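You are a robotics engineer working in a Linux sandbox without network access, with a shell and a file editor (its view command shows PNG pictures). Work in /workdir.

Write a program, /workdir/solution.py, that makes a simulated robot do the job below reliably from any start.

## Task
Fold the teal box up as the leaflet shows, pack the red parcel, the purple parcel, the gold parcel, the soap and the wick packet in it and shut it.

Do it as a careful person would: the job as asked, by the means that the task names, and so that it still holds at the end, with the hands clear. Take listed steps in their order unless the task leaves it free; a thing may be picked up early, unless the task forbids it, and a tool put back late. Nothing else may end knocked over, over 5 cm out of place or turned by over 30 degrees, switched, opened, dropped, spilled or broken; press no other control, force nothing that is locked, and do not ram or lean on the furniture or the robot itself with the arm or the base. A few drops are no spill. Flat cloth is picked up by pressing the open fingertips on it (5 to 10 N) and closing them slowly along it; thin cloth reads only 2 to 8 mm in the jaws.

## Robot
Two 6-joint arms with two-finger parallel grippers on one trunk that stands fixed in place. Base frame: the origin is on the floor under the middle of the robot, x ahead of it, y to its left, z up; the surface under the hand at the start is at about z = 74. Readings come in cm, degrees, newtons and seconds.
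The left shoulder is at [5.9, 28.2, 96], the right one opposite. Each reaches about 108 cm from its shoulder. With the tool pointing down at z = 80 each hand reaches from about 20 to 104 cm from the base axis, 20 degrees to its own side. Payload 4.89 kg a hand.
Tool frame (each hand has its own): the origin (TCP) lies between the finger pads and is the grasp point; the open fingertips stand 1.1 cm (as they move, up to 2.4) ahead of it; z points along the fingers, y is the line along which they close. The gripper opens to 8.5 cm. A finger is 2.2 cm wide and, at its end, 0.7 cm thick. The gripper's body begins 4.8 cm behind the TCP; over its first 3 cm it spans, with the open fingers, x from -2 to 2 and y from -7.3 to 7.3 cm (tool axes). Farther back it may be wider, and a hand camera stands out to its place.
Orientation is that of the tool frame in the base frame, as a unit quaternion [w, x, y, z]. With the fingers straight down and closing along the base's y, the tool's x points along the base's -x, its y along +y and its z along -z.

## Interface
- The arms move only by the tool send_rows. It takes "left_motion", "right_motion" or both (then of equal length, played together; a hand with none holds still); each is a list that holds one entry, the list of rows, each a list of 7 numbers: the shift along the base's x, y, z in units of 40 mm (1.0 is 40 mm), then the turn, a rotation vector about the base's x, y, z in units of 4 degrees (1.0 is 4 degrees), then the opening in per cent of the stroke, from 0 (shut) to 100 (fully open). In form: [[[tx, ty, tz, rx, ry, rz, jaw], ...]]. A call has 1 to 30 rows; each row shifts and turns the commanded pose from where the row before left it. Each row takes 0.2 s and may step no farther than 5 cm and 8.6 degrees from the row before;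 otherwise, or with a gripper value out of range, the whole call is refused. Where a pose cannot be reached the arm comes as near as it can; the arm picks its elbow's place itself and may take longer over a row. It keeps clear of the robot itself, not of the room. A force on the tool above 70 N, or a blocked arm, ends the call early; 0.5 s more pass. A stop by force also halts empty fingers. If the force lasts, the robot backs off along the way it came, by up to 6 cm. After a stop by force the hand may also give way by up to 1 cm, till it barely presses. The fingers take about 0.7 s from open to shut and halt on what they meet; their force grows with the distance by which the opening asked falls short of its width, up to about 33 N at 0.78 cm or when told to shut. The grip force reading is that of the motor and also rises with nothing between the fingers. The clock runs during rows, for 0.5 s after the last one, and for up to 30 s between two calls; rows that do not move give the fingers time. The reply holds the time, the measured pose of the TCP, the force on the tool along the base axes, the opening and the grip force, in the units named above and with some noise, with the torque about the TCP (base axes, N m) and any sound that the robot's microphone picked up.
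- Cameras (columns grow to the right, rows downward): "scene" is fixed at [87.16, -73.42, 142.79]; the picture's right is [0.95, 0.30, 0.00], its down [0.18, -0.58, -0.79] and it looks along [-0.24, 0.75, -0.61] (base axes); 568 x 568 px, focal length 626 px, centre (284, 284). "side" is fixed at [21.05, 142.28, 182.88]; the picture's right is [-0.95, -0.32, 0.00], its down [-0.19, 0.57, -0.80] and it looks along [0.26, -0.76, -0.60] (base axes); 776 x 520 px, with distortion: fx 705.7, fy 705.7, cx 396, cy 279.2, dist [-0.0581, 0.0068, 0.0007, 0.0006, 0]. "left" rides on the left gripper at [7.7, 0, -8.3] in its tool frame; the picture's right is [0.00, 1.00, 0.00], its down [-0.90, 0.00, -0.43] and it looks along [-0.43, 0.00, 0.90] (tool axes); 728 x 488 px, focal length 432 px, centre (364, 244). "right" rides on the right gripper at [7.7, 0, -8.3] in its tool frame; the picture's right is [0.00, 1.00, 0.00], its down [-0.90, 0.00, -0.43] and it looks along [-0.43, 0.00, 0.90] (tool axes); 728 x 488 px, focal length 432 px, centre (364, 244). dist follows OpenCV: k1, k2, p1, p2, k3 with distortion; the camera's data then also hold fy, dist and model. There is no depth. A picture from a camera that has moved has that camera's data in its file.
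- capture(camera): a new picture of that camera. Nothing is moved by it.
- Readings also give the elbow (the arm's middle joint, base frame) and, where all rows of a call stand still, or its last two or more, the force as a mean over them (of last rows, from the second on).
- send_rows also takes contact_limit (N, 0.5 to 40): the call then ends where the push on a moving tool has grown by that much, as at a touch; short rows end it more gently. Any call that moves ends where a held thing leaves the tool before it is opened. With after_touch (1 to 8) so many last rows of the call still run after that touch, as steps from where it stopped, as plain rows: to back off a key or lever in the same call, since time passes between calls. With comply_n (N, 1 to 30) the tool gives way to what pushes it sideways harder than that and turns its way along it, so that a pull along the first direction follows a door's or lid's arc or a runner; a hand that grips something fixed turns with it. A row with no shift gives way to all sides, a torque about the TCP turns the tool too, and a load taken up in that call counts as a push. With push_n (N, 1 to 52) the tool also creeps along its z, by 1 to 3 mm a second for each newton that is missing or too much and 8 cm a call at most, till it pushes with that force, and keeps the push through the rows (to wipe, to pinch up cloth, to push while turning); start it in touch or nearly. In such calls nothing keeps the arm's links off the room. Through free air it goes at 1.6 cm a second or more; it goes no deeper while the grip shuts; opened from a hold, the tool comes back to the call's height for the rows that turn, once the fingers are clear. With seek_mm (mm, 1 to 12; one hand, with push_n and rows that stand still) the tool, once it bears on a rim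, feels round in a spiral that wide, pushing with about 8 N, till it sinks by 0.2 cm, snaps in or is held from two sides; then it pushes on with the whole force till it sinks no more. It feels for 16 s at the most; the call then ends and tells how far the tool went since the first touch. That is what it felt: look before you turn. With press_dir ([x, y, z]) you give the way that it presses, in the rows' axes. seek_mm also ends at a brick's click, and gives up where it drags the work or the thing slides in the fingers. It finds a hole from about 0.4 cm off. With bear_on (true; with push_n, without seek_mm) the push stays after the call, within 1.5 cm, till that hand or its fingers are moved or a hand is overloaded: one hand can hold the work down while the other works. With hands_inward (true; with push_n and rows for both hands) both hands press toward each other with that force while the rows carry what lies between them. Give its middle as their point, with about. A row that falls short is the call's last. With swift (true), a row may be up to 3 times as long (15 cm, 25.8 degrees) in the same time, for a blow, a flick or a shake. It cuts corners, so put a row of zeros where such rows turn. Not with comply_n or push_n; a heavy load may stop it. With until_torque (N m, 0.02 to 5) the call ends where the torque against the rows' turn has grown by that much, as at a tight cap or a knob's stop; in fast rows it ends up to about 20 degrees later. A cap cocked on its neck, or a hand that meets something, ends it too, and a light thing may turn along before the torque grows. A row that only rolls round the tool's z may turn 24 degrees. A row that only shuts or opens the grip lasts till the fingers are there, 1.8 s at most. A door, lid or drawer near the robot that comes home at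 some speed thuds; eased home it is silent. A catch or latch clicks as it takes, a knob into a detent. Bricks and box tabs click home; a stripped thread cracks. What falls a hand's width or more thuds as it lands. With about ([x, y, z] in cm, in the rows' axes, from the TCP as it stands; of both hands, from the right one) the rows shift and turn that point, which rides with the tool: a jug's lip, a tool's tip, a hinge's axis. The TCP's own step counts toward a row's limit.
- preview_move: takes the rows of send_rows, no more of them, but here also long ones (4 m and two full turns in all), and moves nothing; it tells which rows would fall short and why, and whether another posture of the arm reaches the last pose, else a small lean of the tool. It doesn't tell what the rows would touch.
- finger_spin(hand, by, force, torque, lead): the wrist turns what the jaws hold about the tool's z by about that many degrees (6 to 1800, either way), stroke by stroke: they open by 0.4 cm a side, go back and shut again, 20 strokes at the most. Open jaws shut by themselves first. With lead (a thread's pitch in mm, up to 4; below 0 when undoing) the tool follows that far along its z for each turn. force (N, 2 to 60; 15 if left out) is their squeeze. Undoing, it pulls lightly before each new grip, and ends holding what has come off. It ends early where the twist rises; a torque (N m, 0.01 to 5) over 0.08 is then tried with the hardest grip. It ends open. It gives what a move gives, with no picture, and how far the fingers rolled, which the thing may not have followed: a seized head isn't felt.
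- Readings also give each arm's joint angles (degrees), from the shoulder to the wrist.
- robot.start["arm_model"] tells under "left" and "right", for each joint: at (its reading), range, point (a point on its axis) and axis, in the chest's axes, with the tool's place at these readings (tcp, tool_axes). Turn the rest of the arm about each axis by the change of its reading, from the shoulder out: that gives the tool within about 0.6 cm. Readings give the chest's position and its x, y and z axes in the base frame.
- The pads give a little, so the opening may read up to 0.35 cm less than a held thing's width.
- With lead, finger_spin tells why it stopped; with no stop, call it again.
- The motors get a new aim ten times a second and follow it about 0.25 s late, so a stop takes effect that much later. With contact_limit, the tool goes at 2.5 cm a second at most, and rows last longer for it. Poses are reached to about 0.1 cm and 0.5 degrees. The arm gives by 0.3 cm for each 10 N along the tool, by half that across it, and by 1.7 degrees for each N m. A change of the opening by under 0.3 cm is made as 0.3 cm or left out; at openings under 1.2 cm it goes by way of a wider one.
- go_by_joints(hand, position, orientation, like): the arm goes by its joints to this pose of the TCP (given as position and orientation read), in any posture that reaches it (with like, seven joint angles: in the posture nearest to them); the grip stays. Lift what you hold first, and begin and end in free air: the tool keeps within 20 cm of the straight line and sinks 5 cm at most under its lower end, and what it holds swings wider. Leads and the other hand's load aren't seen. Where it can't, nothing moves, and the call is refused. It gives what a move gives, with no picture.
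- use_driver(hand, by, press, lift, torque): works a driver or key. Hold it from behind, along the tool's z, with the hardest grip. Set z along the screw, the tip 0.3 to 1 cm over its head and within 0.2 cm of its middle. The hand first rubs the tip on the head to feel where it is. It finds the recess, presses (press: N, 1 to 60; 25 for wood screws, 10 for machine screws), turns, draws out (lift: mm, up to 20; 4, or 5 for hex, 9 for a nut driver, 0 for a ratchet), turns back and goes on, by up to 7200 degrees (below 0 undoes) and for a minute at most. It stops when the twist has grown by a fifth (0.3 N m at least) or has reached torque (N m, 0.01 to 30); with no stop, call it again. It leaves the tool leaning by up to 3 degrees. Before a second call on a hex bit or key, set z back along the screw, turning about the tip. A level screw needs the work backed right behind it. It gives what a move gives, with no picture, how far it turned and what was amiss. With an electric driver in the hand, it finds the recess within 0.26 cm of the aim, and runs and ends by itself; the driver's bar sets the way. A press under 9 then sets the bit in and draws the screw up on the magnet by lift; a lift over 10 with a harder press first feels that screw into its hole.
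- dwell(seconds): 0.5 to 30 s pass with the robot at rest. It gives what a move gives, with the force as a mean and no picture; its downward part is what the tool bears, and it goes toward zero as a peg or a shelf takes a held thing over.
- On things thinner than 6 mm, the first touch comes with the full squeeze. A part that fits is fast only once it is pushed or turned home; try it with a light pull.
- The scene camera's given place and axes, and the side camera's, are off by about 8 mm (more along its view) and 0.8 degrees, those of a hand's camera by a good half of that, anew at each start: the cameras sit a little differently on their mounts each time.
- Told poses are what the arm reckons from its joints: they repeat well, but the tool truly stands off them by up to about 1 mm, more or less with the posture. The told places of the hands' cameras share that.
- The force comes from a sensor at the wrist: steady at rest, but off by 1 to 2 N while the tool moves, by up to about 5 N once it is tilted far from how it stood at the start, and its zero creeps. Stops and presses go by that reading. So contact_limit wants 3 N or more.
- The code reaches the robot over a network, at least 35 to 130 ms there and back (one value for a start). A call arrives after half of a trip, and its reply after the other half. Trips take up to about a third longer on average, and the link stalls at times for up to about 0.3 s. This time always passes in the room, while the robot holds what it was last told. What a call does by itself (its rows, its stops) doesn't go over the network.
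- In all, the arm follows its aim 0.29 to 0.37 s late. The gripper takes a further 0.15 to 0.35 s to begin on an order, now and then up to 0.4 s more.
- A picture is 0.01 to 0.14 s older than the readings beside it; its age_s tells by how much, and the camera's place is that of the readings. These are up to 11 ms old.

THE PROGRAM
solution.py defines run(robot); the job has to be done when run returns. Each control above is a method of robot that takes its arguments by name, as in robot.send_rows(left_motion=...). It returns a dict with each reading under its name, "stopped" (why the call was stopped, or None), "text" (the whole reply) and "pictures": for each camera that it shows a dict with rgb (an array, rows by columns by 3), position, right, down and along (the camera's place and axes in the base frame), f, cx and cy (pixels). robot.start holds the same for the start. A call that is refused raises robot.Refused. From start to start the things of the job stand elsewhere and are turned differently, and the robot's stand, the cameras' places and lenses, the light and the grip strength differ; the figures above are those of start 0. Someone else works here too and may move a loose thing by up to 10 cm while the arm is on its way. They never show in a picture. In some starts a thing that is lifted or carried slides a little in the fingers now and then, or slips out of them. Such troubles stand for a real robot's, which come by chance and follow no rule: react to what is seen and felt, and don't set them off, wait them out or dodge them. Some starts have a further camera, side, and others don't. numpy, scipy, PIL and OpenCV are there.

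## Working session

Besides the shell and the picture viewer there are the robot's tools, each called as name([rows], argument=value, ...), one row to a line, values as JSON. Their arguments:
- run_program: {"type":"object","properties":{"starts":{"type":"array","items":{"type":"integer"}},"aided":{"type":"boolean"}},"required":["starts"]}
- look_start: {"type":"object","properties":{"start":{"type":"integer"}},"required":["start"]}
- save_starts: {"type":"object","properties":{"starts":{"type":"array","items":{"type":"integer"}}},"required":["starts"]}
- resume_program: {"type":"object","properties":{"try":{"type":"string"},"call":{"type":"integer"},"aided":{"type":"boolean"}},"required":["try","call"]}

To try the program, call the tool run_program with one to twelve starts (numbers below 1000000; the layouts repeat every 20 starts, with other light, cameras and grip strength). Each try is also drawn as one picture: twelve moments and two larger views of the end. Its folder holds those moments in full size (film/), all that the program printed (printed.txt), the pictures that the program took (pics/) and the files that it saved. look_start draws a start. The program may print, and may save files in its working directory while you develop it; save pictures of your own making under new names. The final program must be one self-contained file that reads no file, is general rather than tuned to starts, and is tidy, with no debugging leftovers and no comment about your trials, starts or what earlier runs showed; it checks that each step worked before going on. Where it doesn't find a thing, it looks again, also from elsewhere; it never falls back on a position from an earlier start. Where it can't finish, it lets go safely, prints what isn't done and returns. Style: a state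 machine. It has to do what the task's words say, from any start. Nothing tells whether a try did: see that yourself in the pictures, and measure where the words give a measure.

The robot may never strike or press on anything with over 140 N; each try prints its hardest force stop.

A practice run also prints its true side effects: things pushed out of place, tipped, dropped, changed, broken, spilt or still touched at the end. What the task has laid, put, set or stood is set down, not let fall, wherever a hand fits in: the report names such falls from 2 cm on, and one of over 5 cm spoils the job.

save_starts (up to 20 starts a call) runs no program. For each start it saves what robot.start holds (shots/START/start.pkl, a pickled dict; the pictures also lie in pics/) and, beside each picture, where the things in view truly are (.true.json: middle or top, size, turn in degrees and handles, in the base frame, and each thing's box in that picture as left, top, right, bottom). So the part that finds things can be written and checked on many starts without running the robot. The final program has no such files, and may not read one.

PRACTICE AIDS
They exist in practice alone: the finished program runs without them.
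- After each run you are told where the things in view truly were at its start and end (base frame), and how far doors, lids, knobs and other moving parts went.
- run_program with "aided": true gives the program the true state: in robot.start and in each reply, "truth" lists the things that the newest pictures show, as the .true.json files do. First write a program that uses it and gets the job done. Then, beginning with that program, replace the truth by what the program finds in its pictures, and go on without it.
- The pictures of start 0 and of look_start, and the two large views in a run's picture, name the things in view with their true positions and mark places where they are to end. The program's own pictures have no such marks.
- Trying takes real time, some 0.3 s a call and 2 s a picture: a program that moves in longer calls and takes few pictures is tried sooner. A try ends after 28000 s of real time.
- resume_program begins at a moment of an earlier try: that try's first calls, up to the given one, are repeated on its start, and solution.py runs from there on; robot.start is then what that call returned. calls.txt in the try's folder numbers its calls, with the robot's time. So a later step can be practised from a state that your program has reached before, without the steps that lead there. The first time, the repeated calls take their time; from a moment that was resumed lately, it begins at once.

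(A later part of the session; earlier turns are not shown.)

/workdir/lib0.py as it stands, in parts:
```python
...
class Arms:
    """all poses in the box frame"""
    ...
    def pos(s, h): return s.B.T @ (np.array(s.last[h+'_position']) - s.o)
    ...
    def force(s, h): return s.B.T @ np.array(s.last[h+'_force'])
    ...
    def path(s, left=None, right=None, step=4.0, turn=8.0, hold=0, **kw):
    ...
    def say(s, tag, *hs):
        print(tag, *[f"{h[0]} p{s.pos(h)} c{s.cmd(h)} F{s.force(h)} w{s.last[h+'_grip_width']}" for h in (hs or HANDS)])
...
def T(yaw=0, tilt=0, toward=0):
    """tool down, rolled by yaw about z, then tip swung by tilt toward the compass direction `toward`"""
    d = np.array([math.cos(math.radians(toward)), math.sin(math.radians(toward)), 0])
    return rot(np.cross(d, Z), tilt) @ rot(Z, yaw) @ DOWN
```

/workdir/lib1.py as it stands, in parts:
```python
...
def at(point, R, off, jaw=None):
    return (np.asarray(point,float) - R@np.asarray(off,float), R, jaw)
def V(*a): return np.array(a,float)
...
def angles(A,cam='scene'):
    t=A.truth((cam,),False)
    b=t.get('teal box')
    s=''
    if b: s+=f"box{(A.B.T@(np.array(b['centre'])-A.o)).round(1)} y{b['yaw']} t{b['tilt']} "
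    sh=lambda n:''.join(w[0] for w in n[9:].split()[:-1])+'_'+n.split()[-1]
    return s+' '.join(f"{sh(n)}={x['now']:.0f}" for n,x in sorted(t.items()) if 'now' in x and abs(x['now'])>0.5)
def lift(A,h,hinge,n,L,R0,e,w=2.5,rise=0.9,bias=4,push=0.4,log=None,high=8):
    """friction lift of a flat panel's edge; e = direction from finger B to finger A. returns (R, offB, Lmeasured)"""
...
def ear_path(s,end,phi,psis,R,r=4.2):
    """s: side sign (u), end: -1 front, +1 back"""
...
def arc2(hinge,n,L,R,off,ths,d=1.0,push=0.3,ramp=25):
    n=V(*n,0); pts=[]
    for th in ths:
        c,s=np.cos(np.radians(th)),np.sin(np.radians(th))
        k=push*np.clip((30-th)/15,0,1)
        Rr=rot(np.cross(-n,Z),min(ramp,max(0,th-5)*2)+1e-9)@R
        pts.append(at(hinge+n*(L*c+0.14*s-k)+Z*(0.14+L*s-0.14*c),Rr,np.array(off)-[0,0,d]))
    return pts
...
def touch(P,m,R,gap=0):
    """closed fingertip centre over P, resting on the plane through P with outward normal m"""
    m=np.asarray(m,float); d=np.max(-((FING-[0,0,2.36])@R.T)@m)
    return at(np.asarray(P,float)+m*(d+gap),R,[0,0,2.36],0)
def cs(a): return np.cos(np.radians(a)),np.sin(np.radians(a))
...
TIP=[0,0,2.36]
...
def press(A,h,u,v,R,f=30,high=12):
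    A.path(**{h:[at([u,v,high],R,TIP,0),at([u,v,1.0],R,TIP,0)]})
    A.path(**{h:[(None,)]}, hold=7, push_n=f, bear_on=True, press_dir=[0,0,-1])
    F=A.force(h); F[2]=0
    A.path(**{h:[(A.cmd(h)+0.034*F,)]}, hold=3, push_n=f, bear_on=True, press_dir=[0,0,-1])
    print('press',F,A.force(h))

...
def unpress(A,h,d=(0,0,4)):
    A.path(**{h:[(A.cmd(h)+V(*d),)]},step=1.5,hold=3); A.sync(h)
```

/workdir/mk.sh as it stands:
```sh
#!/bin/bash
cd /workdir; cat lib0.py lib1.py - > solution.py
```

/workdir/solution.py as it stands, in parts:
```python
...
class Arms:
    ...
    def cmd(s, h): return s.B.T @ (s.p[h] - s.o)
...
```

resume_program(try="020_start1", call=75, aided=true)

```text
start 1: the program ran to its end; ended at 310 s after 60 calls; force stops 0; side effects: gift pack lid is still touched; picture: runs/021_start1/film.png
truly, at the start (base frame, cm): teal box middle [65.1, -3.3, 74.1], turned 1.0 degrees; red parcel middle [58.5, -38.3, 75.7], turned -74.0 degrees; teal box inside top [65.1, -3.1, 74.3], turned 1.0 degrees; purple parcel middle [76.4, -32.8, 75.7], turned -113.0 degrees; gold parcel middle [68.7, 54.3, 75.7], turned -157.0 degrees; soap middle [87.5, -40.4, 75.5], turned 32.0 degrees; wick packet middle [83.3, 38.5, 75.5], turned 47.0 degrees; teal box inner wall middle [65.5, -21.4, 74.1], turned to 0.0 degrees (shut 90.0, open 0.0); teal box left front ear middle [50.8, -16.4, 74.1], turned to 0.0 degrees (shut 90.0, open 0.0); teal box wall top middle [65.5, -18.7, 74.1], turned to -0.0 degrees (shut 90.0, open 0.0); teal box front wall middle [65.4, -15.9, 74.1], turned to -0.0 degrees (shut 90.0, open 0.0); teal box lid middle [64.5, 21.5, 74.1], turned to 0.0 degrees (shut 90.0, open 0.0); teal box left lid wing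 middle [50.8, 21.5, 74.1], turned to 0.0 degrees (shut 90.0, open 0.0); teal box lid flap middle [64.2, 33.1, 74.1], turned to 0.0 degrees (shut 90.0, open 0.0); teal box back wall middle [64.8, 9.4, 74.1], turned to -0.0 degrees (shut 90.0, open 0.0); teal box left back ear middle [50.2, 9.0, 74.1], turned to 0.0 degrees (shut 90.0, open 0.0)
truly, at the end (base frame, cm): teal box middle [64.9, -3.7, 74.2], turned 1.0 degrees; teal box inside top [64.9, -3.6, 74.3], turned 1.0 degrees; purple parcel middle [76.4, -32.8, 75.7], turned -113.0 degrees; gold parcel middle [68.7, 54.3, 75.7], turned -157.0 degrees; soap middle [87.5, -40.4, 75.5], turned 32.0 degrees; wick packet middle [83.3, 38.5, 75.5], turned 47.0 degrees; teal box lid middle [64.7, 21.0, 74.1], turned to 0.1 degrees (shut 90.0, open 0.0); teal box back wall middle [64.8, 8.9, 74.1], turned to -0.1 degrees (shut 90.0, open 0.0); teal box lid flap middle [64.6, 30.2, 76.1], turned to 103.0 degrees (shut 90.0, open 0.0); teal box left lid wing middle [53.4, 21.2, 76.0], turned to 102.6 degrees (shut 90.0, open 0.0); teal box right lid wing middle [76.0, 21.4, 76.0], turned to 101.9 degrees (shut 90.0, open 0.0); teal box left back ear middle [55.4, 6.4, 76.6], turned to 81.8 degrees (shut 90.0, open 0.0); teal box right back ear middle [74.3, 6.7, 76.6], turned to 78.5 degrees (shut 90.0, open 0.0); teal box left side middle [52.8, -3.9, 76.6], turned to 90.0 degrees (shut 90.0, open 0.0); teal box right side middle [77.1, -3.6, 76.6], turned to 89.8 degrees (shut 90.0, open 0.0); teal box inner wall middle [65.0, -13.2, 76.6], turned to 84.3 degrees (shut 90.0, open 0.0)
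truly, parts that move: teal box inner wall turns from 90 (shut) to 0 (open) degrees: 0 at the start, 0 to 107.2 on the way, 84.3 at the end; teal box left front ear turns from 90 (shut) to 0 (open) degrees: 0 at the start, 0 to 90 on the way, 89.6 at the end; teal box wall top turns from 90 (shut) to 0 (open) degrees: -0 at the start, -0 to 98.3 on the way, 95 at the end; teal box front wall turns from 90 (shut) to 0 (open) degrees: -0 at the start, -0 to 90.5 on the way, 89.4 at the end; teal box lid turns from 90 (shut) to 0 (open) degrees: 0 at the start, 0 to 0.2 on the way, 0.1 at the end; teal box left lid wing turns from 90 (shut) to 0 (open) degrees: 0 at the start, 0 to 171.5 on the way, 102.6 at the end; teal box lid flap turns from 90 (shut) to 0 (open) degrees: 0 at the start, 0 to 172 on the way, 103 at the end; teal box back wall turns from 90 (shut) to 0 (open) degrees: -0 at the start, -0.7 to -0 on the way, -0.1 at the end
99 16.04] [-0.19  0.31  0.2 ] box[-0.  -0.1  0.2] y2.0 t0 f_wall=90 i_wall=98 lb_ear=-28 lf_ear=90 l_side=90 rb_ear=-13 rf_ear=90 w_top=81
press [-3.93 -0.78  0.  ] [-2.01 -0.14 29.5 ]
ear l p[-8.47  7.38  4.76] c[-8.36  7.37  4.76] F[0.21 0.39 0.4 ] w0.0
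ear [ 0.1  -4.03  3.02] [-1.14  2.04 29.5 ] [-10.45  14.    10.92] [-0.3   0.01 -0.2 ] box[ 0.1 -0.1  0.2] y2.0 t0 f_wall=89 i_wall=84 lb_ear=82 lf_ear=90 l_side=90 rf_ear=90 r_side=90 w_top=95
ear l p[8.22 7.39 4.8 ] c[8.36 7.37 4.76] F[-0.69  0.42 -0.2 ] w0.0
ear [ 0.1  -4.03  3.01] [-0.94  1.93 29.4 ] [10.05 13.98 10.84] [-0.29  0.41 -0.1 ] box[ 0.1 -0.1  0.2] y2.0 t0 f_wall=89 i_wall=84 lf_ear=90 l_side=90 rb_ear=79 rf_ear=90 r_side=90 w_top=95
press [-8.66 -5.03  0.  ] [-0.01  2.8  29.3 ]
over [-0.18 18.99  2.44] [-3.15  1.8  30.3 ] [ 9.24 26.98  3.33] [1.71 0.45 3.2 ] box[-0.  -0.2  0.2] y2.0 t0 i_wall=84 lb_ear=82 l_side=90 rb_ear=79 rl_wing=170 r_side=90
STOP stopped in row 6 (left hand): the held thing left the tool; the commanded pose is now the measured one [-0.3, 0.0, -0.1] [-3.3, 1.7, 30.1]
free [-0.18 18.99  2.44] [-3.25  1.6  30.1 ] [14.86 27.01 11.04] [-0.39  0.21 -0.2 ] box[-0.  -0.2  0.2] y2.0 t0 i_wall=84 lb_ear=82 l_side=90 rb_ear=79 rl_wing=102 r_side=90
over [ 0.03 18.97  2.45] [ 2.31  0.13 29.4 ] [-9.35 27.05  3.21] [-2.8  -0.01  3.5 ] box[ 0.1 -0.2  0.2] y2.0 t0 i_wall=84 lb_ear=82 ll_wing=172 l_side=90 rb_ear=79 rl_wing=102 r_side=90
STOP stopped in row 8 (left hand): the held thing left the tool; the commanded pose is now the measured one [-0.1, 0.4, 0.3] [1.9, 0.1, 29.7]
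free [ 0.03 18.97  2.45] [ 2.09 -0.27 29.4 ] [-14.75  26.99  11.18] [-0.29  0.31  0.2 ] box[ 0.1 -0.2  0.2] y2.0 t0 i_wall=84 lb_ear=82 ll_wing=103 l_side=90 rb_ear=79 rl_wing=102 r_side=90
over [ 0.1  18.66  2.44] [ 2.39 -6.58 29.3 ] [ 0.01 31.87  3.18] [-0.96  4.33  5.6 ] box[-0.2 -0.5  0.2] y1.0 t0 i_wall=84 lb_ear=82 ll_wing=103 l_side=90 l_flap=172 rb_ear=78 rl_wing=102 r_side=90
STOP stopped in row 4 (left hand): the held thing left the tool; the commanded pose is now the measured one [0.1, 1.0, 0.3] [2.8, -6.0, 28.8]
free [ 0.1  18.67  2.44] [ 2.49 -6.58 29.3 ] [ 0.03 37.21 11.12] [-0.49  0.22 -0.4 ] box[-0.2 -0.5  0.2] y1.0 t0 i_wall=84 lb_ear=82 ll_wing=103 l_side=90 l_flap=103 rb_ear=78 rl_wing=102 r_side=90
all [ 0.1  18.67  2.44] [ 2.49 -6.58 29.3 ] [ 0.03 37.21 11.12] [-0.49  0.22 -0.4 ] box[-0.2 -0.5  0.2] y1.0 t0 i_wall=84 lb_ear=82 ll_wing=103 l_side=90 l_flap=103 rb_ear=78 rl_wing=102 r_side=90
```

```bash
cd /workdir; head -24 runs/021_start1/printed.txt | cut -c1-400 | grep -v "^left_\|^right_"; tail -3 runs/021_start1/calls.txt; cat >> lib1.py <<'E'
def lid(u,b,E,r,R,gap=0):
    """closed finger on the lid's outer face; back wall at angle b (90 upright), lid direction E measured from -v (0 shut, 180 flat open)"""
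    cb,sb=cs(b); c,s=cs(E)
    return touch(V(u,10.16+4.88*cb-r*c,0.14+4.88*sb+r*s),V(0,s,c),R,0.14+gap)
E
./mk.sh <<'E'
def run(robot):
    A = Arms(robot, [64.9,-3.7,74.], 1.2)
    def log(tag,cam='scene'): print(tag,A.pos('left'),A.force('left'),angles(A,cam))
    unpress(A,'right',(0,0,10))
    A.path(right=[at([0,-4,14],T(0,35,90),TIP)])
    press(A,'right',0,-4,T(0,35,90),f=20)
    R,o,Lm,H=lift(A,'left',(0,10.16),(0,1),24.25,T(-90),(1,0),push=0.3,high=9,log=log)
    A.path(left=arc2(H,(0,1),Lm-0.1,R,o,(4,6,8,11,14,17,20,25,30,40,50),d=1.5),step=0.9); log('50')
    R=T(-90,10,-90)
    A.path(left=[lid(0,b,E,r,R) for b,E,r in ((55,115,17.5),(70,98,16),(85,82,15),(90,70,14))],step=1.2,hold=2); log('70')
    for E in (60,50,40):
        A.path(left=[lid(0,90,E,14,R)],step=0.8,hold=2); log(E)
    unpress(A,'right',(0,-2,3)); A.path(right=[([0,-14,14],),([0,-25,18],)])
    for E in (30,20,12,6,0,-2):
        A.path(left=[lid(0,90,E,14,R)],step=0.6,hold=2); log(E)
    A.path(left=[lid(0,90,0,14,R,g) for g in (1,)],step=0.4,hold=2); log('up1')
    A.path(left=[lid(0,90,0,14,R,g) for g in (6,)],step=0.8,hold=2); log('up6')
E
```

```text
   >> ['heard: click, click']
seat [ -0.03 -22.01  16.07] [-0.31 -0.39  0.  ] [-3.5  -8.27  7.27] [-1.51  2.95 11.7 ] box[0.  0.  0.2] y2.0 t0 b_wall=-1 f_wall=90 i_wall=98 lb_ear=-28 lf_ear=90 l_side=90 rf_ear=90 r_side=89 w_top=81
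time_s: 172.6
left joints allow a turn about the tool's z of: [200.0, -140.0]
chest position: [-0.04, 0.01, 95.99]
chest axes: [[1.0, 0.0, 0.0003], [0.0, 1.0, -0.0001], [-0.0003, 0.0001, 1.0]]
133 309.8 s send_rows
134 309.8 s capture
135 310.0 s capture
```

resume_program(try="021_start1", call=134, aided=true)

```text
start 1: the program ran to its end; ended at 366 s after 41 calls; force stops 0; side effects: none; picture: runs/022_start1/film.png
truly, at the start (base frame, cm): teal box middle [65.1, -3.3, 74.1], turned 1.0 degrees; red parcel middle [58.5, -38.3, 75.7], turned -74.0 degrees; teal box inside top [65.1, -3.1, 74.3], turned 1.0 degrees; purple parcel middle [76.4, -32.8, 75.7], turned -113.0 degrees; gold parcel middle [68.7, 54.3, 75.7], turned -157.0 degrees; soap middle [87.5, -40.4, 75.5], turned 32.0 degrees; wick packet middle [83.3, 38.5, 75.5], turned 47.0 degrees; teal box inner wall middle [65.5, -21.4, 74.1], turned to 0.0 degrees (shut 90.0, open 0.0); teal box left front ear middle [50.8, -16.4, 74.1], turned to 0.0 degrees (shut 90.0, open 0.0); teal box wall top middle [65.5, -18.7, 74.1], turned to -0.0 degrees (shut 90.0, open 0.0); teal box front wall middle [65.4, -15.9, 74.1], turned to -0.0 degrees (shut 90.0, open 0.0); teal box lid middle [64.5, 21.5, 74.1], turned to 0.0 degrees (shut 90.0, open 0.0); teal box left lid wing middle [50.8, 21.5, 74.1], turned to 0.0 degrees (shut 90.0, open 0.0); teal box lid flap middle [64.2, 33.1, 74.1], turned to 0.0 degrees (shut 90.0, open 0.0); teal box back wall middle [64.8, 9.4, 74.1], turned to -0.0 degrees (shut 90.0, open 0.0); teal box left back ear middle [50.2, 9.0, 74.1], turned to 0.0 degrees (shut 90.0, open 0.0)
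truly, at the end (base frame, cm): teal box middle [64.8, -4.0, 74.2], turned 0.0 degrees; red parcel middle [58.5, -38.3, 75.7], turned -74.0 degrees; teal box inside top [64.8, -3.8, 74.3], turned 0.0 degrees; purple parcel middle [76.4, -32.8, 75.7], turned -113.0 degrees; gold parcel middle [68.7, 54.3, 75.7], turned -157.0 degrees; soap middle [87.5, -40.4, 75.5], turned 32.0 degrees; wick packet middle [83.3, 38.5, 75.5], turned 47.0 degrees; teal box wall top middle [64.9, -13.8, 79.0], turned to 94.3 degrees (shut 90.0, open 0.0); teal box inner wall middle [64.9, -13.5, 76.6], turned to 84.9 degrees (shut 90.0, open 0.0); teal box front wall middle [64.9, -14.2, 76.6], turned to 89.4 degrees (shut 90.0, open 0.0); teal box left side middle [52.7, -4.1, 76.6], turned to 89.9 degrees (shut 90.0, open 0.0); teal box right side middle [77.0, -3.9, 76.6], turned to 89.7 degrees (shut 90.0, open 0.0); teal box left back ear middle [55.3, 6.1, 76.6], turned to 83.9 degrees (shut 90.0, open 0.0); teal box right back ear middle [74.2, 6.2, 76.6], turned to 82.8 degrees (shut 90.0, open 0.0); teal box back wall middle [64.7, 8.6, 74.2], turned to -0.2 degrees (shut 90.0, open 0.0); teal box lid middle [64.7, 16.8, 81.9], turned to 53.5 degrees (shut 90.0, open 0.0)
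truly, parts that move: teal box inner wall turns from 90 (shut) to 0 (open) degrees: 0 at the start, 0 to 101 on the way, 84.9 at the end; teal box left front ear turns from 90 (shut) to 0 (open) degrees: 0 at the start, 0 to 89.7 on the way, 89.6 at the end; teal box wall top turns from 90 (shut) to 0 (open) degrees: -0 at the start, -0 to 95.2 on the way, 94.3 at the end; teal box front wall turns from 90 (shut) to 0 (open) degrees: -0 at the start, -0 to 90.5 on the way, 89.4 at the end; teal box lid turns from 90 (shut) to 0 (open) degrees: 0 at the start, -0.1 to 114 on the way, 53.5 at the end; teal box left lid wing turns from 90 (shut) to 0 (open) degrees: 0 at the start, 0 to 171.5 on the way, 109.4 at the end; teal box lid flap turns from 90 (shut) to 0 (open) degrees: 0 at the start, 0 to 172 on the way, 102.9 at the end; teal box back wall turns from 90 (shut) to 0 (open) degrees: -0 at the start, -0.7 to 14.4 on the way, -0.2 at the end
=85 ll_wing=102 l_side=90 l_flap=103 rl_wing=102 r_side=90 w_top=95
risen [-0.39 35.66  2.84] [1.19 9.28 2.6 ] box[-0.1  0.   0.1] y1.0 t0 f_wall=90 i_wall=84 ll_wing=102 l_side=90 _lid=2 l_flap=103 rl_wing=102 r_side=90 w_top=95
swapped [-0.58 35.58  2.82] [0.35 7.09 2.  ] box[-0.1  0.   0.1] y1.0 t0 f_wall=90 i_wall=84 ll_wing=102 l_side=90 _lid=2 l_flap=103 rl_wing=102 r_side=90 w_top=95
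50 [-0.32 27.4  19.22] [ 0.53  1.19 -0.8 ] box[-0.  -0.2  0.5] y1.0 t2 b_wall=14 f_wall=90 i_wall=85 ll_wing=102 l_side=90 _lid=40 l_flap=103 rl_wing=102 r_side=90 w_top=94
STOP stopped in row 10 (left hand): the held thing left the tool; the commanded pose is now the measured one [-0.5, 1.2, -0.5] [1.0, -2.6, 18.8]
70 [-0.04  6.8  20.99] [-0.39  0.61  4.3 ] box[-0.  -0.2  0.1] y0.0 t0 f_wall=90 i_wall=85 ll_wing=105 l_side=90 _lid=108 l_flap=103 rl_wing=106 r_side=90 w_top=94
60 [ 0.01  4.43 19.98] [0.71 0.59 2.  ] box[-0.  -0.2  0.1] y0.0 t0 f_wall=90 i_wall=85 ll_wing=109 l_side=90 _lid=114 l_flap=103 rl_wing=110 r_side=90 w_top=94
50 [-0.03  2.23 18.56] [-0.3   0.01  0.3 ] box[-0.  -0.2  0.1] y0.0 t0 f_wall=90 i_wall=85 lb_ear=84 lf_ear=90 l_side=90 rb_ear=83 r_side=90 w_top=94
40 [-0.09  0.27 16.78] [-0.4   0.01  0.2 ] box[-0.  -0.2  0.1] y0.0 t0 f_wall=90 i_wall=85 lb_ear=84 lf_ear=90 l_side=90 rb_ear=83 r_side=90 w_top=94
30 [-0.08 -1.31 14.77] [-0.1 -0.1  0.3] box[-0.1 -0.3  0.2] y0.0 t0 f_wall=89 i_wall=85 lb_ear=84 l_side=90 _lid=54 rb_ear=83 r_side=90 w_top=94
20 [-0.11 -2.52 12.41] [ 0.1 -0.   0.3] box[-0.1 -0.3  0.2] y0.0 t0 f_wall=89 i_wall=85 lb_ear=84 l_side=90 _lid=54 rb_ear=83 r_side=90 w_top=94
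12 [-0.04 -3.12 10.42] [0.1 0.2 0.2] box[-0.1 -0.3  0.2] y0.0 t0 f_wall=89 i_wall=85 lb_ear=84 l_side=90 _lid=54 rb_ear=83 r_side=90 w_top=94
6 [-0.12 -3.34  9.01] [0.  0.  0.3] box[-0.1 -0.3  0.2] y0.0 t0 f_wall=89 i_wall=85 lb_ear=84 l_side=90 _lid=54 rb_ear=83 r_side=90 w_top=94
0 [-0.1  -3.44  7.66] [-0.  -0.1  1. ] box[-0.1 -0.3  0.2] y0.0 t0 f_wall=89 i_wall=85 lb_ear=84 l_side=90 _lid=54 rb_ear=83 r_side=90 w_top=94
-2 [-0.11 -3.41  7.16] [-0.49  0.31  0.2 ] box[-0.1 -0.3  0.2] y0.0 t0 f_wall=89 i_wall=85 lb_ear=84 l_side=90 _lid=54 rb_ear=83 r_side=90 w_top=94
up1 [-0.11 -3.46  8.65] [-0.31 -0.29  0.1 ] box[-0.1 -0.3  0.2] y0.0 t0 f_wall=89 i_wall=85 lb_ear=84 l_side=90 _lid=54 rb_ear=83 r_side=90 w_top=94
up6 [-0.12 -3.45 13.59] [-0.21 -0.3   0.1 ] box[-0.1 -0.3  0.2] y0.0 t0 f_wall=89 i_wall=85 lb_ear=84 l_side=90 _lid=54 rb_ear=83 r_side=90 w_top=94
```

```bash
cd /workdir
./mk.sh <<'E'
def run(robot):
    A = Arms(robot, [64.9,-3.7,74.], 1.2)
    def log(tag,cam='scene'): print(tag,A.pos('left'),A.force('left'),angles(A,cam))
    unpress(A,'right',(0,0,10))
    A.path(right=[at([0,-4,14],T(0,35,90),TIP)])
    press(A,'right',0,-4,T(0,35,90),f=20)
    R=T(0)
    for s in (-1,1):
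        p0=ear_path(s,1,90,[55],R)[0]
        A.path(left=[(V(*p0[0][:2],12),R,0),p0])
        A.path(left=ear_path(s,1,90,list(range(70,165,15))+[165],R),step=1,hold=35); log('ear','left')
        A.path(left=ear_path(s,1,90,(130,110,90,70),R),step=1.5)
        A.path(left=[(A.cmd('left')+[0,0,8],)])
    R,o,Lm,H=lift(A,'left',(0,10.16),(0,1),24.25,T(-90),(1,0),push=0.3,high=9)
    A.path(left=arc2(H,(0,1),Lm-0.1,R,o,(4,6,8,11,14,17,20,25,30,40,50),d=1.5),step=0.9); log('50')
    R=T(-90,10,-90)
    A.path(left=[lid(0,b,E,r,R) for b,E,r in ((50,118,17.5),(70,98,16),(85,82,15),(90,70,14))],step=1.2,hold=2); log('70')
    for E in (60,50,40):
        A.path(left=[lid(0,90,E,14,R)],step=0.8,hold=2); log(E)
    unpress(A,'right',(0,-2,3)); A.path(right=[([0,-14,14],),([0,-25,18],)])
    for E in (30,20,12,6,0,-2):
        A.path(left=[lid(0,90,E,14,R)],step=0.6,hold=2); log(E)
    A.path(left=[lid(0,90,0,14,R,g) for g in (1,)],step=0.4,hold=2); log('up1')
    A.path(left=[lid(0,90,0,14,R,g) for g in (6,)],step=0.8,hold=2); log('up6')
E
python3 - <<'E'
s=open('/workdir/lib1.py').read()
s=s.replace("""for n,x in sorted(t.items()) if 'now' in x and abs(x['now'])>0.5)""","""for n,x in sorted(t.items()) if 'now' in x and abs(x['now'])>0.5 and not (getattr(A,'skip',None) and any(k in n for k in A.skip)))""")
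open('/workdir/lib1.py','w').write(s)
s=open('/workdir/solution.py').read()
s=s.replace("""for n,x in sorted(t.items()) if 'now' in x and abs(x['now'])>0.5)""","""for n,x in sorted(t.items()) if 'now' in x and abs(x['now'])>0.5 and not any(k in n for k in ('front','inner','top','side')))""")
open('/workdir/solution.py','w').write(s)
E
```

```text
(no output)
```

resume_program(try="021_start1", call=134, aided=true)

```text
start 1: the program ran to its end; ended at 404 s after 50 calls; force stops 1, the hardest at 70 N; side effects: gift pack lid is still touched; picture: runs/023_start1/film.png
truly, at the start (base frame, cm): teal box middle [65.1, -3.3, 74.1], turned 1.0 degrees; red parcel middle [58.5, -38.3, 75.7], turned -74.0 degrees; teal box inside top [65.1, -3.1, 74.3], turned 1.0 degrees; purple parcel middle [76.4, -32.8, 75.7], turned -113.0 degrees; gold parcel middle [68.7, 54.3, 75.7], turned -157.0 degrees; soap middle [87.5, -40.4, 75.5], turned 32.0 degrees; wick packet middle [83.3, 38.5, 75.5], turned 47.0 degrees; teal box inner wall middle [65.5, -21.4, 74.1], turned to 0.0 degrees (shut 90.0, open 0.0); teal box left front ear middle [50.8, -16.4, 74.1], turned to 0.0 degrees (shut 90.0, open 0.0); teal box wall top middle [65.5, -18.7, 74.1], turned to -0.0 degrees (shut 90.0, open 0.0); teal box front wall middle [65.4, -15.9, 74.1], turned to -0.0 degrees (shut 90.0, open 0.0); teal box lid middle [64.5, 21.5, 74.1], turned to 0.0 degrees (shut 90.0, open 0.0); teal box left lid wing middle [50.8, 21.5, 74.1], turned to 0.0 degrees (shut 90.0, open 0.0); teal box lid flap middle [64.2, 33.1, 74.1], turned to 0.0 degrees (shut 90.0, open 0.0); teal box back wall middle [64.8, 9.4, 74.1], turned to -0.0 degrees (shut 90.0, open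 0.0); teal box left back ear middle [50.2, 9.0, 74.1], turned to 0.0 degrees (shut 90.0, open 0.0)
truly, at the end (base frame, cm): teal box middle [65.0, -13.3, 74.1], turned 1.0 degrees; red parcel middle [58.5, -38.3, 75.7], turned -74.0 degrees; teal box inside top [65.0, -13.2, 74.3], turned 1.0 degrees; purple parcel middle [76.4, -32.8, 75.7], turned -113.0 degrees; gold parcel middle [68.7, 54.3, 75.7], turned -157.0 degrees; soap middle [87.5, -40.4, 75.5], turned 32.0 degrees; wick packet middle [83.3, 38.5, 75.5], turned 47.0 degrees; teal box lid middle [64.9, -9.2, 85.6], turned to 58.3 degrees (shut 90.0, open 0.0); teal box lid flap middle [65.0, -17.8, 90.9], turned to 83.7 degrees (shut 90.0, open 0.0); teal box back wall middle [64.7, -2.7, 76.6], turned to 78.3 degrees (shut 90.0, open 0.0); teal box right lid wing middle [76.2, -10.5, 84.4], turned to 101.7 degrees (shut 90.0, open 0.0); teal box left lid wing middle [53.6, -11.0, 84.4], turned to 102.3 degrees (shut 90.0, open 0.0); teal box wall top middle [65.2, -23.2, 79.0], turned to 94.3 degrees (shut 90.0, open 0.0); teal box right back ear middle [74.2, -3.6, 76.6], turned to 95.4 degrees (shut 90.0, open 0.0); teal box left back ear middle [55.4, -4.0, 76.6], turned to 95.2 degrees (shut 90.0, open 0.0); teal box front wall middle [65.2, -23.5, 76.6], turned to 89.4 degrees (shut 90.0, open 0.0)
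truly, parts that move: teal box inner wall turns from 90 (shut) to 0 (open) degrees: 0 at the start, 0 to 85 on the way, 84.8 at the end; teal box left front ear turns from 90 (shut) to 0 (open) degrees: 0 at the start, 0 to 0 on the way, 0 at the end; teal box wall top turns from 90 (shut) to 0 (open) degrees: -0 at the start, -0 to 94.3 on the way, 94.3 at the end; teal box front wall turns from 90 (shut) to 0 (open) degrees: -0 at the start, -0 to 89.4 on the way, 89.4 at the end; teal box lid turns from 90 (shut) to 0 (open) degrees: 0 at the start, 0 to 77.1 on the way, 58.3 at the end; teal box left lid wing turns from 90 (shut) to 0 (open) degrees: 0 at the start, 0 to 102.6 on the way, 102.3 at the end; teal box lid flap turns from 90 (shut) to 0 (open) degrees: 0 at the start, 0 to 103 on the way, 83.7 at the end; teal box back wall turns from 90 (shut) to 0 (open) degrees: -0 at the start, -0.1 to 90.8 on the way, 78.3 at the end
STOP stopped in row 4 (right hand): the force on the tool passed its limit at 70 N (the readings are from after the stop); the commanded pose is now the measured one [-0.3, 0.4, 0.4] [-1.4, -0.4, 3.0]
press [-4.37  1.39  0.  ] [ 1.21  0.27 19.6 ]
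ear [-9.52  6.06  4.72] [0.3  0.19 0.1 ] box[-0.2 -0.1  0.2] y1.0 t0 lb_ear=161 ll_wing=102 l_flap=103 rb_ear=78 rl_wing=102
ear [9.69 6.06 4.63] [-0.9   0.02 -0.1 ] box[-0.2 -0.1  0.2] y1.0 t0 lb_ear=96 ll_wing=102 l_flap=103 rb_ear=165 rl_wing=102
50 [-0.2  27.33 19.09] [-0.47  1.21 -0.4 ] box[-0.2 -0.4  0.2] y1.0 t0 b_wall=38 lb_ear=96 ll_wing=102 _lid=14 l_flap=103 rb_ear=98 rl_wing=102
STOP stopped in row 19 (left hand): the held thing left the tool; the commanded pose is now the measured one [-0.7, 1.4, 1.1] [-1.3, -3.6, 19.1]
70 [ 0.02  6.86 20.9 ] [-0.37  1.21  1.1 ] box[-0.2 -0.4  0.1] y1.0 t0 b_wall=91 lb_ear=97 ll_wing=102 _lid=18 l_flap=103 rb_ear=98 rl_wing=102
60 [ 0.02  4.42 19.97] [-0.07  1.6   0.8 ] box[-0.2 -0.4  0.2] y1.0 t0 b_wall=91 lb_ear=97 ll_wing=102 _lid=28 l_flap=103 rb_ear=98 rl_wing=102
50 [-0.    2.23 18.61] [-0.37  1.21  0.6 ] box[-0.2 -0.4  0.1] y1.0 t0 b_wall=91 lb_ear=97 ll_wing=102 _lid=38 l_flap=103 rb_ear=98 rl_wing=102
40 [-0.    0.41 16.98] [-1.38  5.83  5.2 ] box[-0.2 -0.4  0.2] y1.0 t0 b_wall=91 lb_ear=98 ll_wing=102 _lid=48 l_flap=103 rb_ear=98 rl_wing=102
30 [-0.02 -1.33 14.73] [-0.18  0.8   1.  ] box[-0.2 -8.6  0.1] y1.0 t0 b_wall=87 lb_ear=96 ll_wing=102 _lid=36 l_flap=84 rb_ear=98 rl_wing=102
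20 [ 0.03 -2.49 12.4 ] [0.22 1.1  2.  ] box[-0.2 -8.6  0.1] y1.0 t0 b_wall=91 lb_ear=96 ll_wing=102 _lid=48 l_flap=84 rb_ear=98 rl_wing=102
12 [ 0.04 -3.09 10.44] [0.3  0.09 3.  ] box[-0.2 -8.6  0.1] y1.0 t0 b_wall=91 lb_ear=96 ll_wing=102 _lid=63 l_flap=84 rb_ear=98 rl_wing=102
6 [ 0.01 -3.38  9.05] [-0.2 -0.2  2.7] box[-0.2 -8.6  0.1] y1.0 t0 b_wall=91 lb_ear=96 ll_wing=102 _lid=75 l_flap=84 rb_ear=98 rl_wing=102
0 [ 0.03 -3.4   8.76] [-6.77  6.14 23.9 ] box[-0.2 -8.6  0.1] y1.0 t0 b_wall=91 lb_ear=98 ll_wing=102 _lid=77 l_flap=84 rb_ear=98 rl_wing=102
-2 [ 0.05 -3.41  8.75] [-7.99  5.17 31.9 ] box[-0.2 -8.6  0.1] y1.0 t0 b_wall=91 lb_ear=98 ll_wing=102 _lid=77 l_flap=84 rb_ear=98 rl_wing=102
up1 [ 0.06 -3.43  8.83] [1.31 0.27 5.3 ] box[-0.2 -8.7  0.1] y1.0 t0 b_wall=91 lb_ear=98 ll_wing=102 _lid=77 l_flap=84 rb_ear=98 rl_wing=102
up6 [ 0.02 -3.45 13.59] [-0.59  0.41  0.8 ] box[-0.1 -9.6  0.1] y1.0 t0 b_wall=78 lb_ear=95 ll_wing=102 _lid=58 l_flap=84 rb_ear=95 rl_wing=102
```

```bash
cd /workdir; tail -32 runs/023_start1/calls.txt | tr '\n' ';'; sed -i "s/ and not (getattr(A,'skip',None) and any(k in n for k in A.skip)))/ and not any(k in n for k in SKIP))/" lib1.py; echo "SKIP=()" >> lib1.py; ./mk.sh <<'E'
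SKIP=('front','inner','top','side')
def run(robot):
    A = Arms(robot, [64.7,-4.1,74.], 1.2)
    def log(tag,cam='scene'): print(tag,A.pos('left'),A.force('left'),angles(A,cam))
    log('start'); A.say('r','right')
    unpress(A,'right',(0,0,6)); A.path(right=[(A.cmd('right')+[0,-4,3],),([0,-25,18],)])
    R=T(-90,10,-90)
    for E in (50,40,30,20,12,6,0,-2):
        A.path(left=[lid(0,90,E,14,R)],step=0.6,hold=2); log(E)
    A.path(left=[lid(0,90,0,14,R,g) for g in (1,)],step=0.4,hold=2); log('up1')
    A.path(left=[lid(0,90,0,14,R,g) for g in (6,)],step=0.8,hold=2); log('up6')
E
```

```text
153 362.9 s send_rows;154 364.8 s send_rows;155 366.5 s send_rows;156 372.6 s send_rows;157 372.6 s capture;158 376.9 s send_rows;159 378.2 s send_rows;160 378.2 s capture;161 380.1 s send_rows;162 380.2 s capture;163 382.1 s send_rows;164 382.1 s capture;165 384.0 s send_rows;166 384.0 s capture;167 385.9 s send_rows;168 388.0 s send_rows;169 390.1 s send_rows;170 390.1 s capture;171 392.2 s send_rows;172 392.3 s capture;173 394.2 s send_rows;174 394.2 s capture;175 395.9 s send_rows;176 396.0 s capture;177 397.7 s send_rows;178 397.8 s capture;179 399.1 s send_rows;180 399.1 s capture;181 401.0 s send_rows;182 401.1 s capture;183 403.6 s send_rows;184 403.6 s capture;
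```

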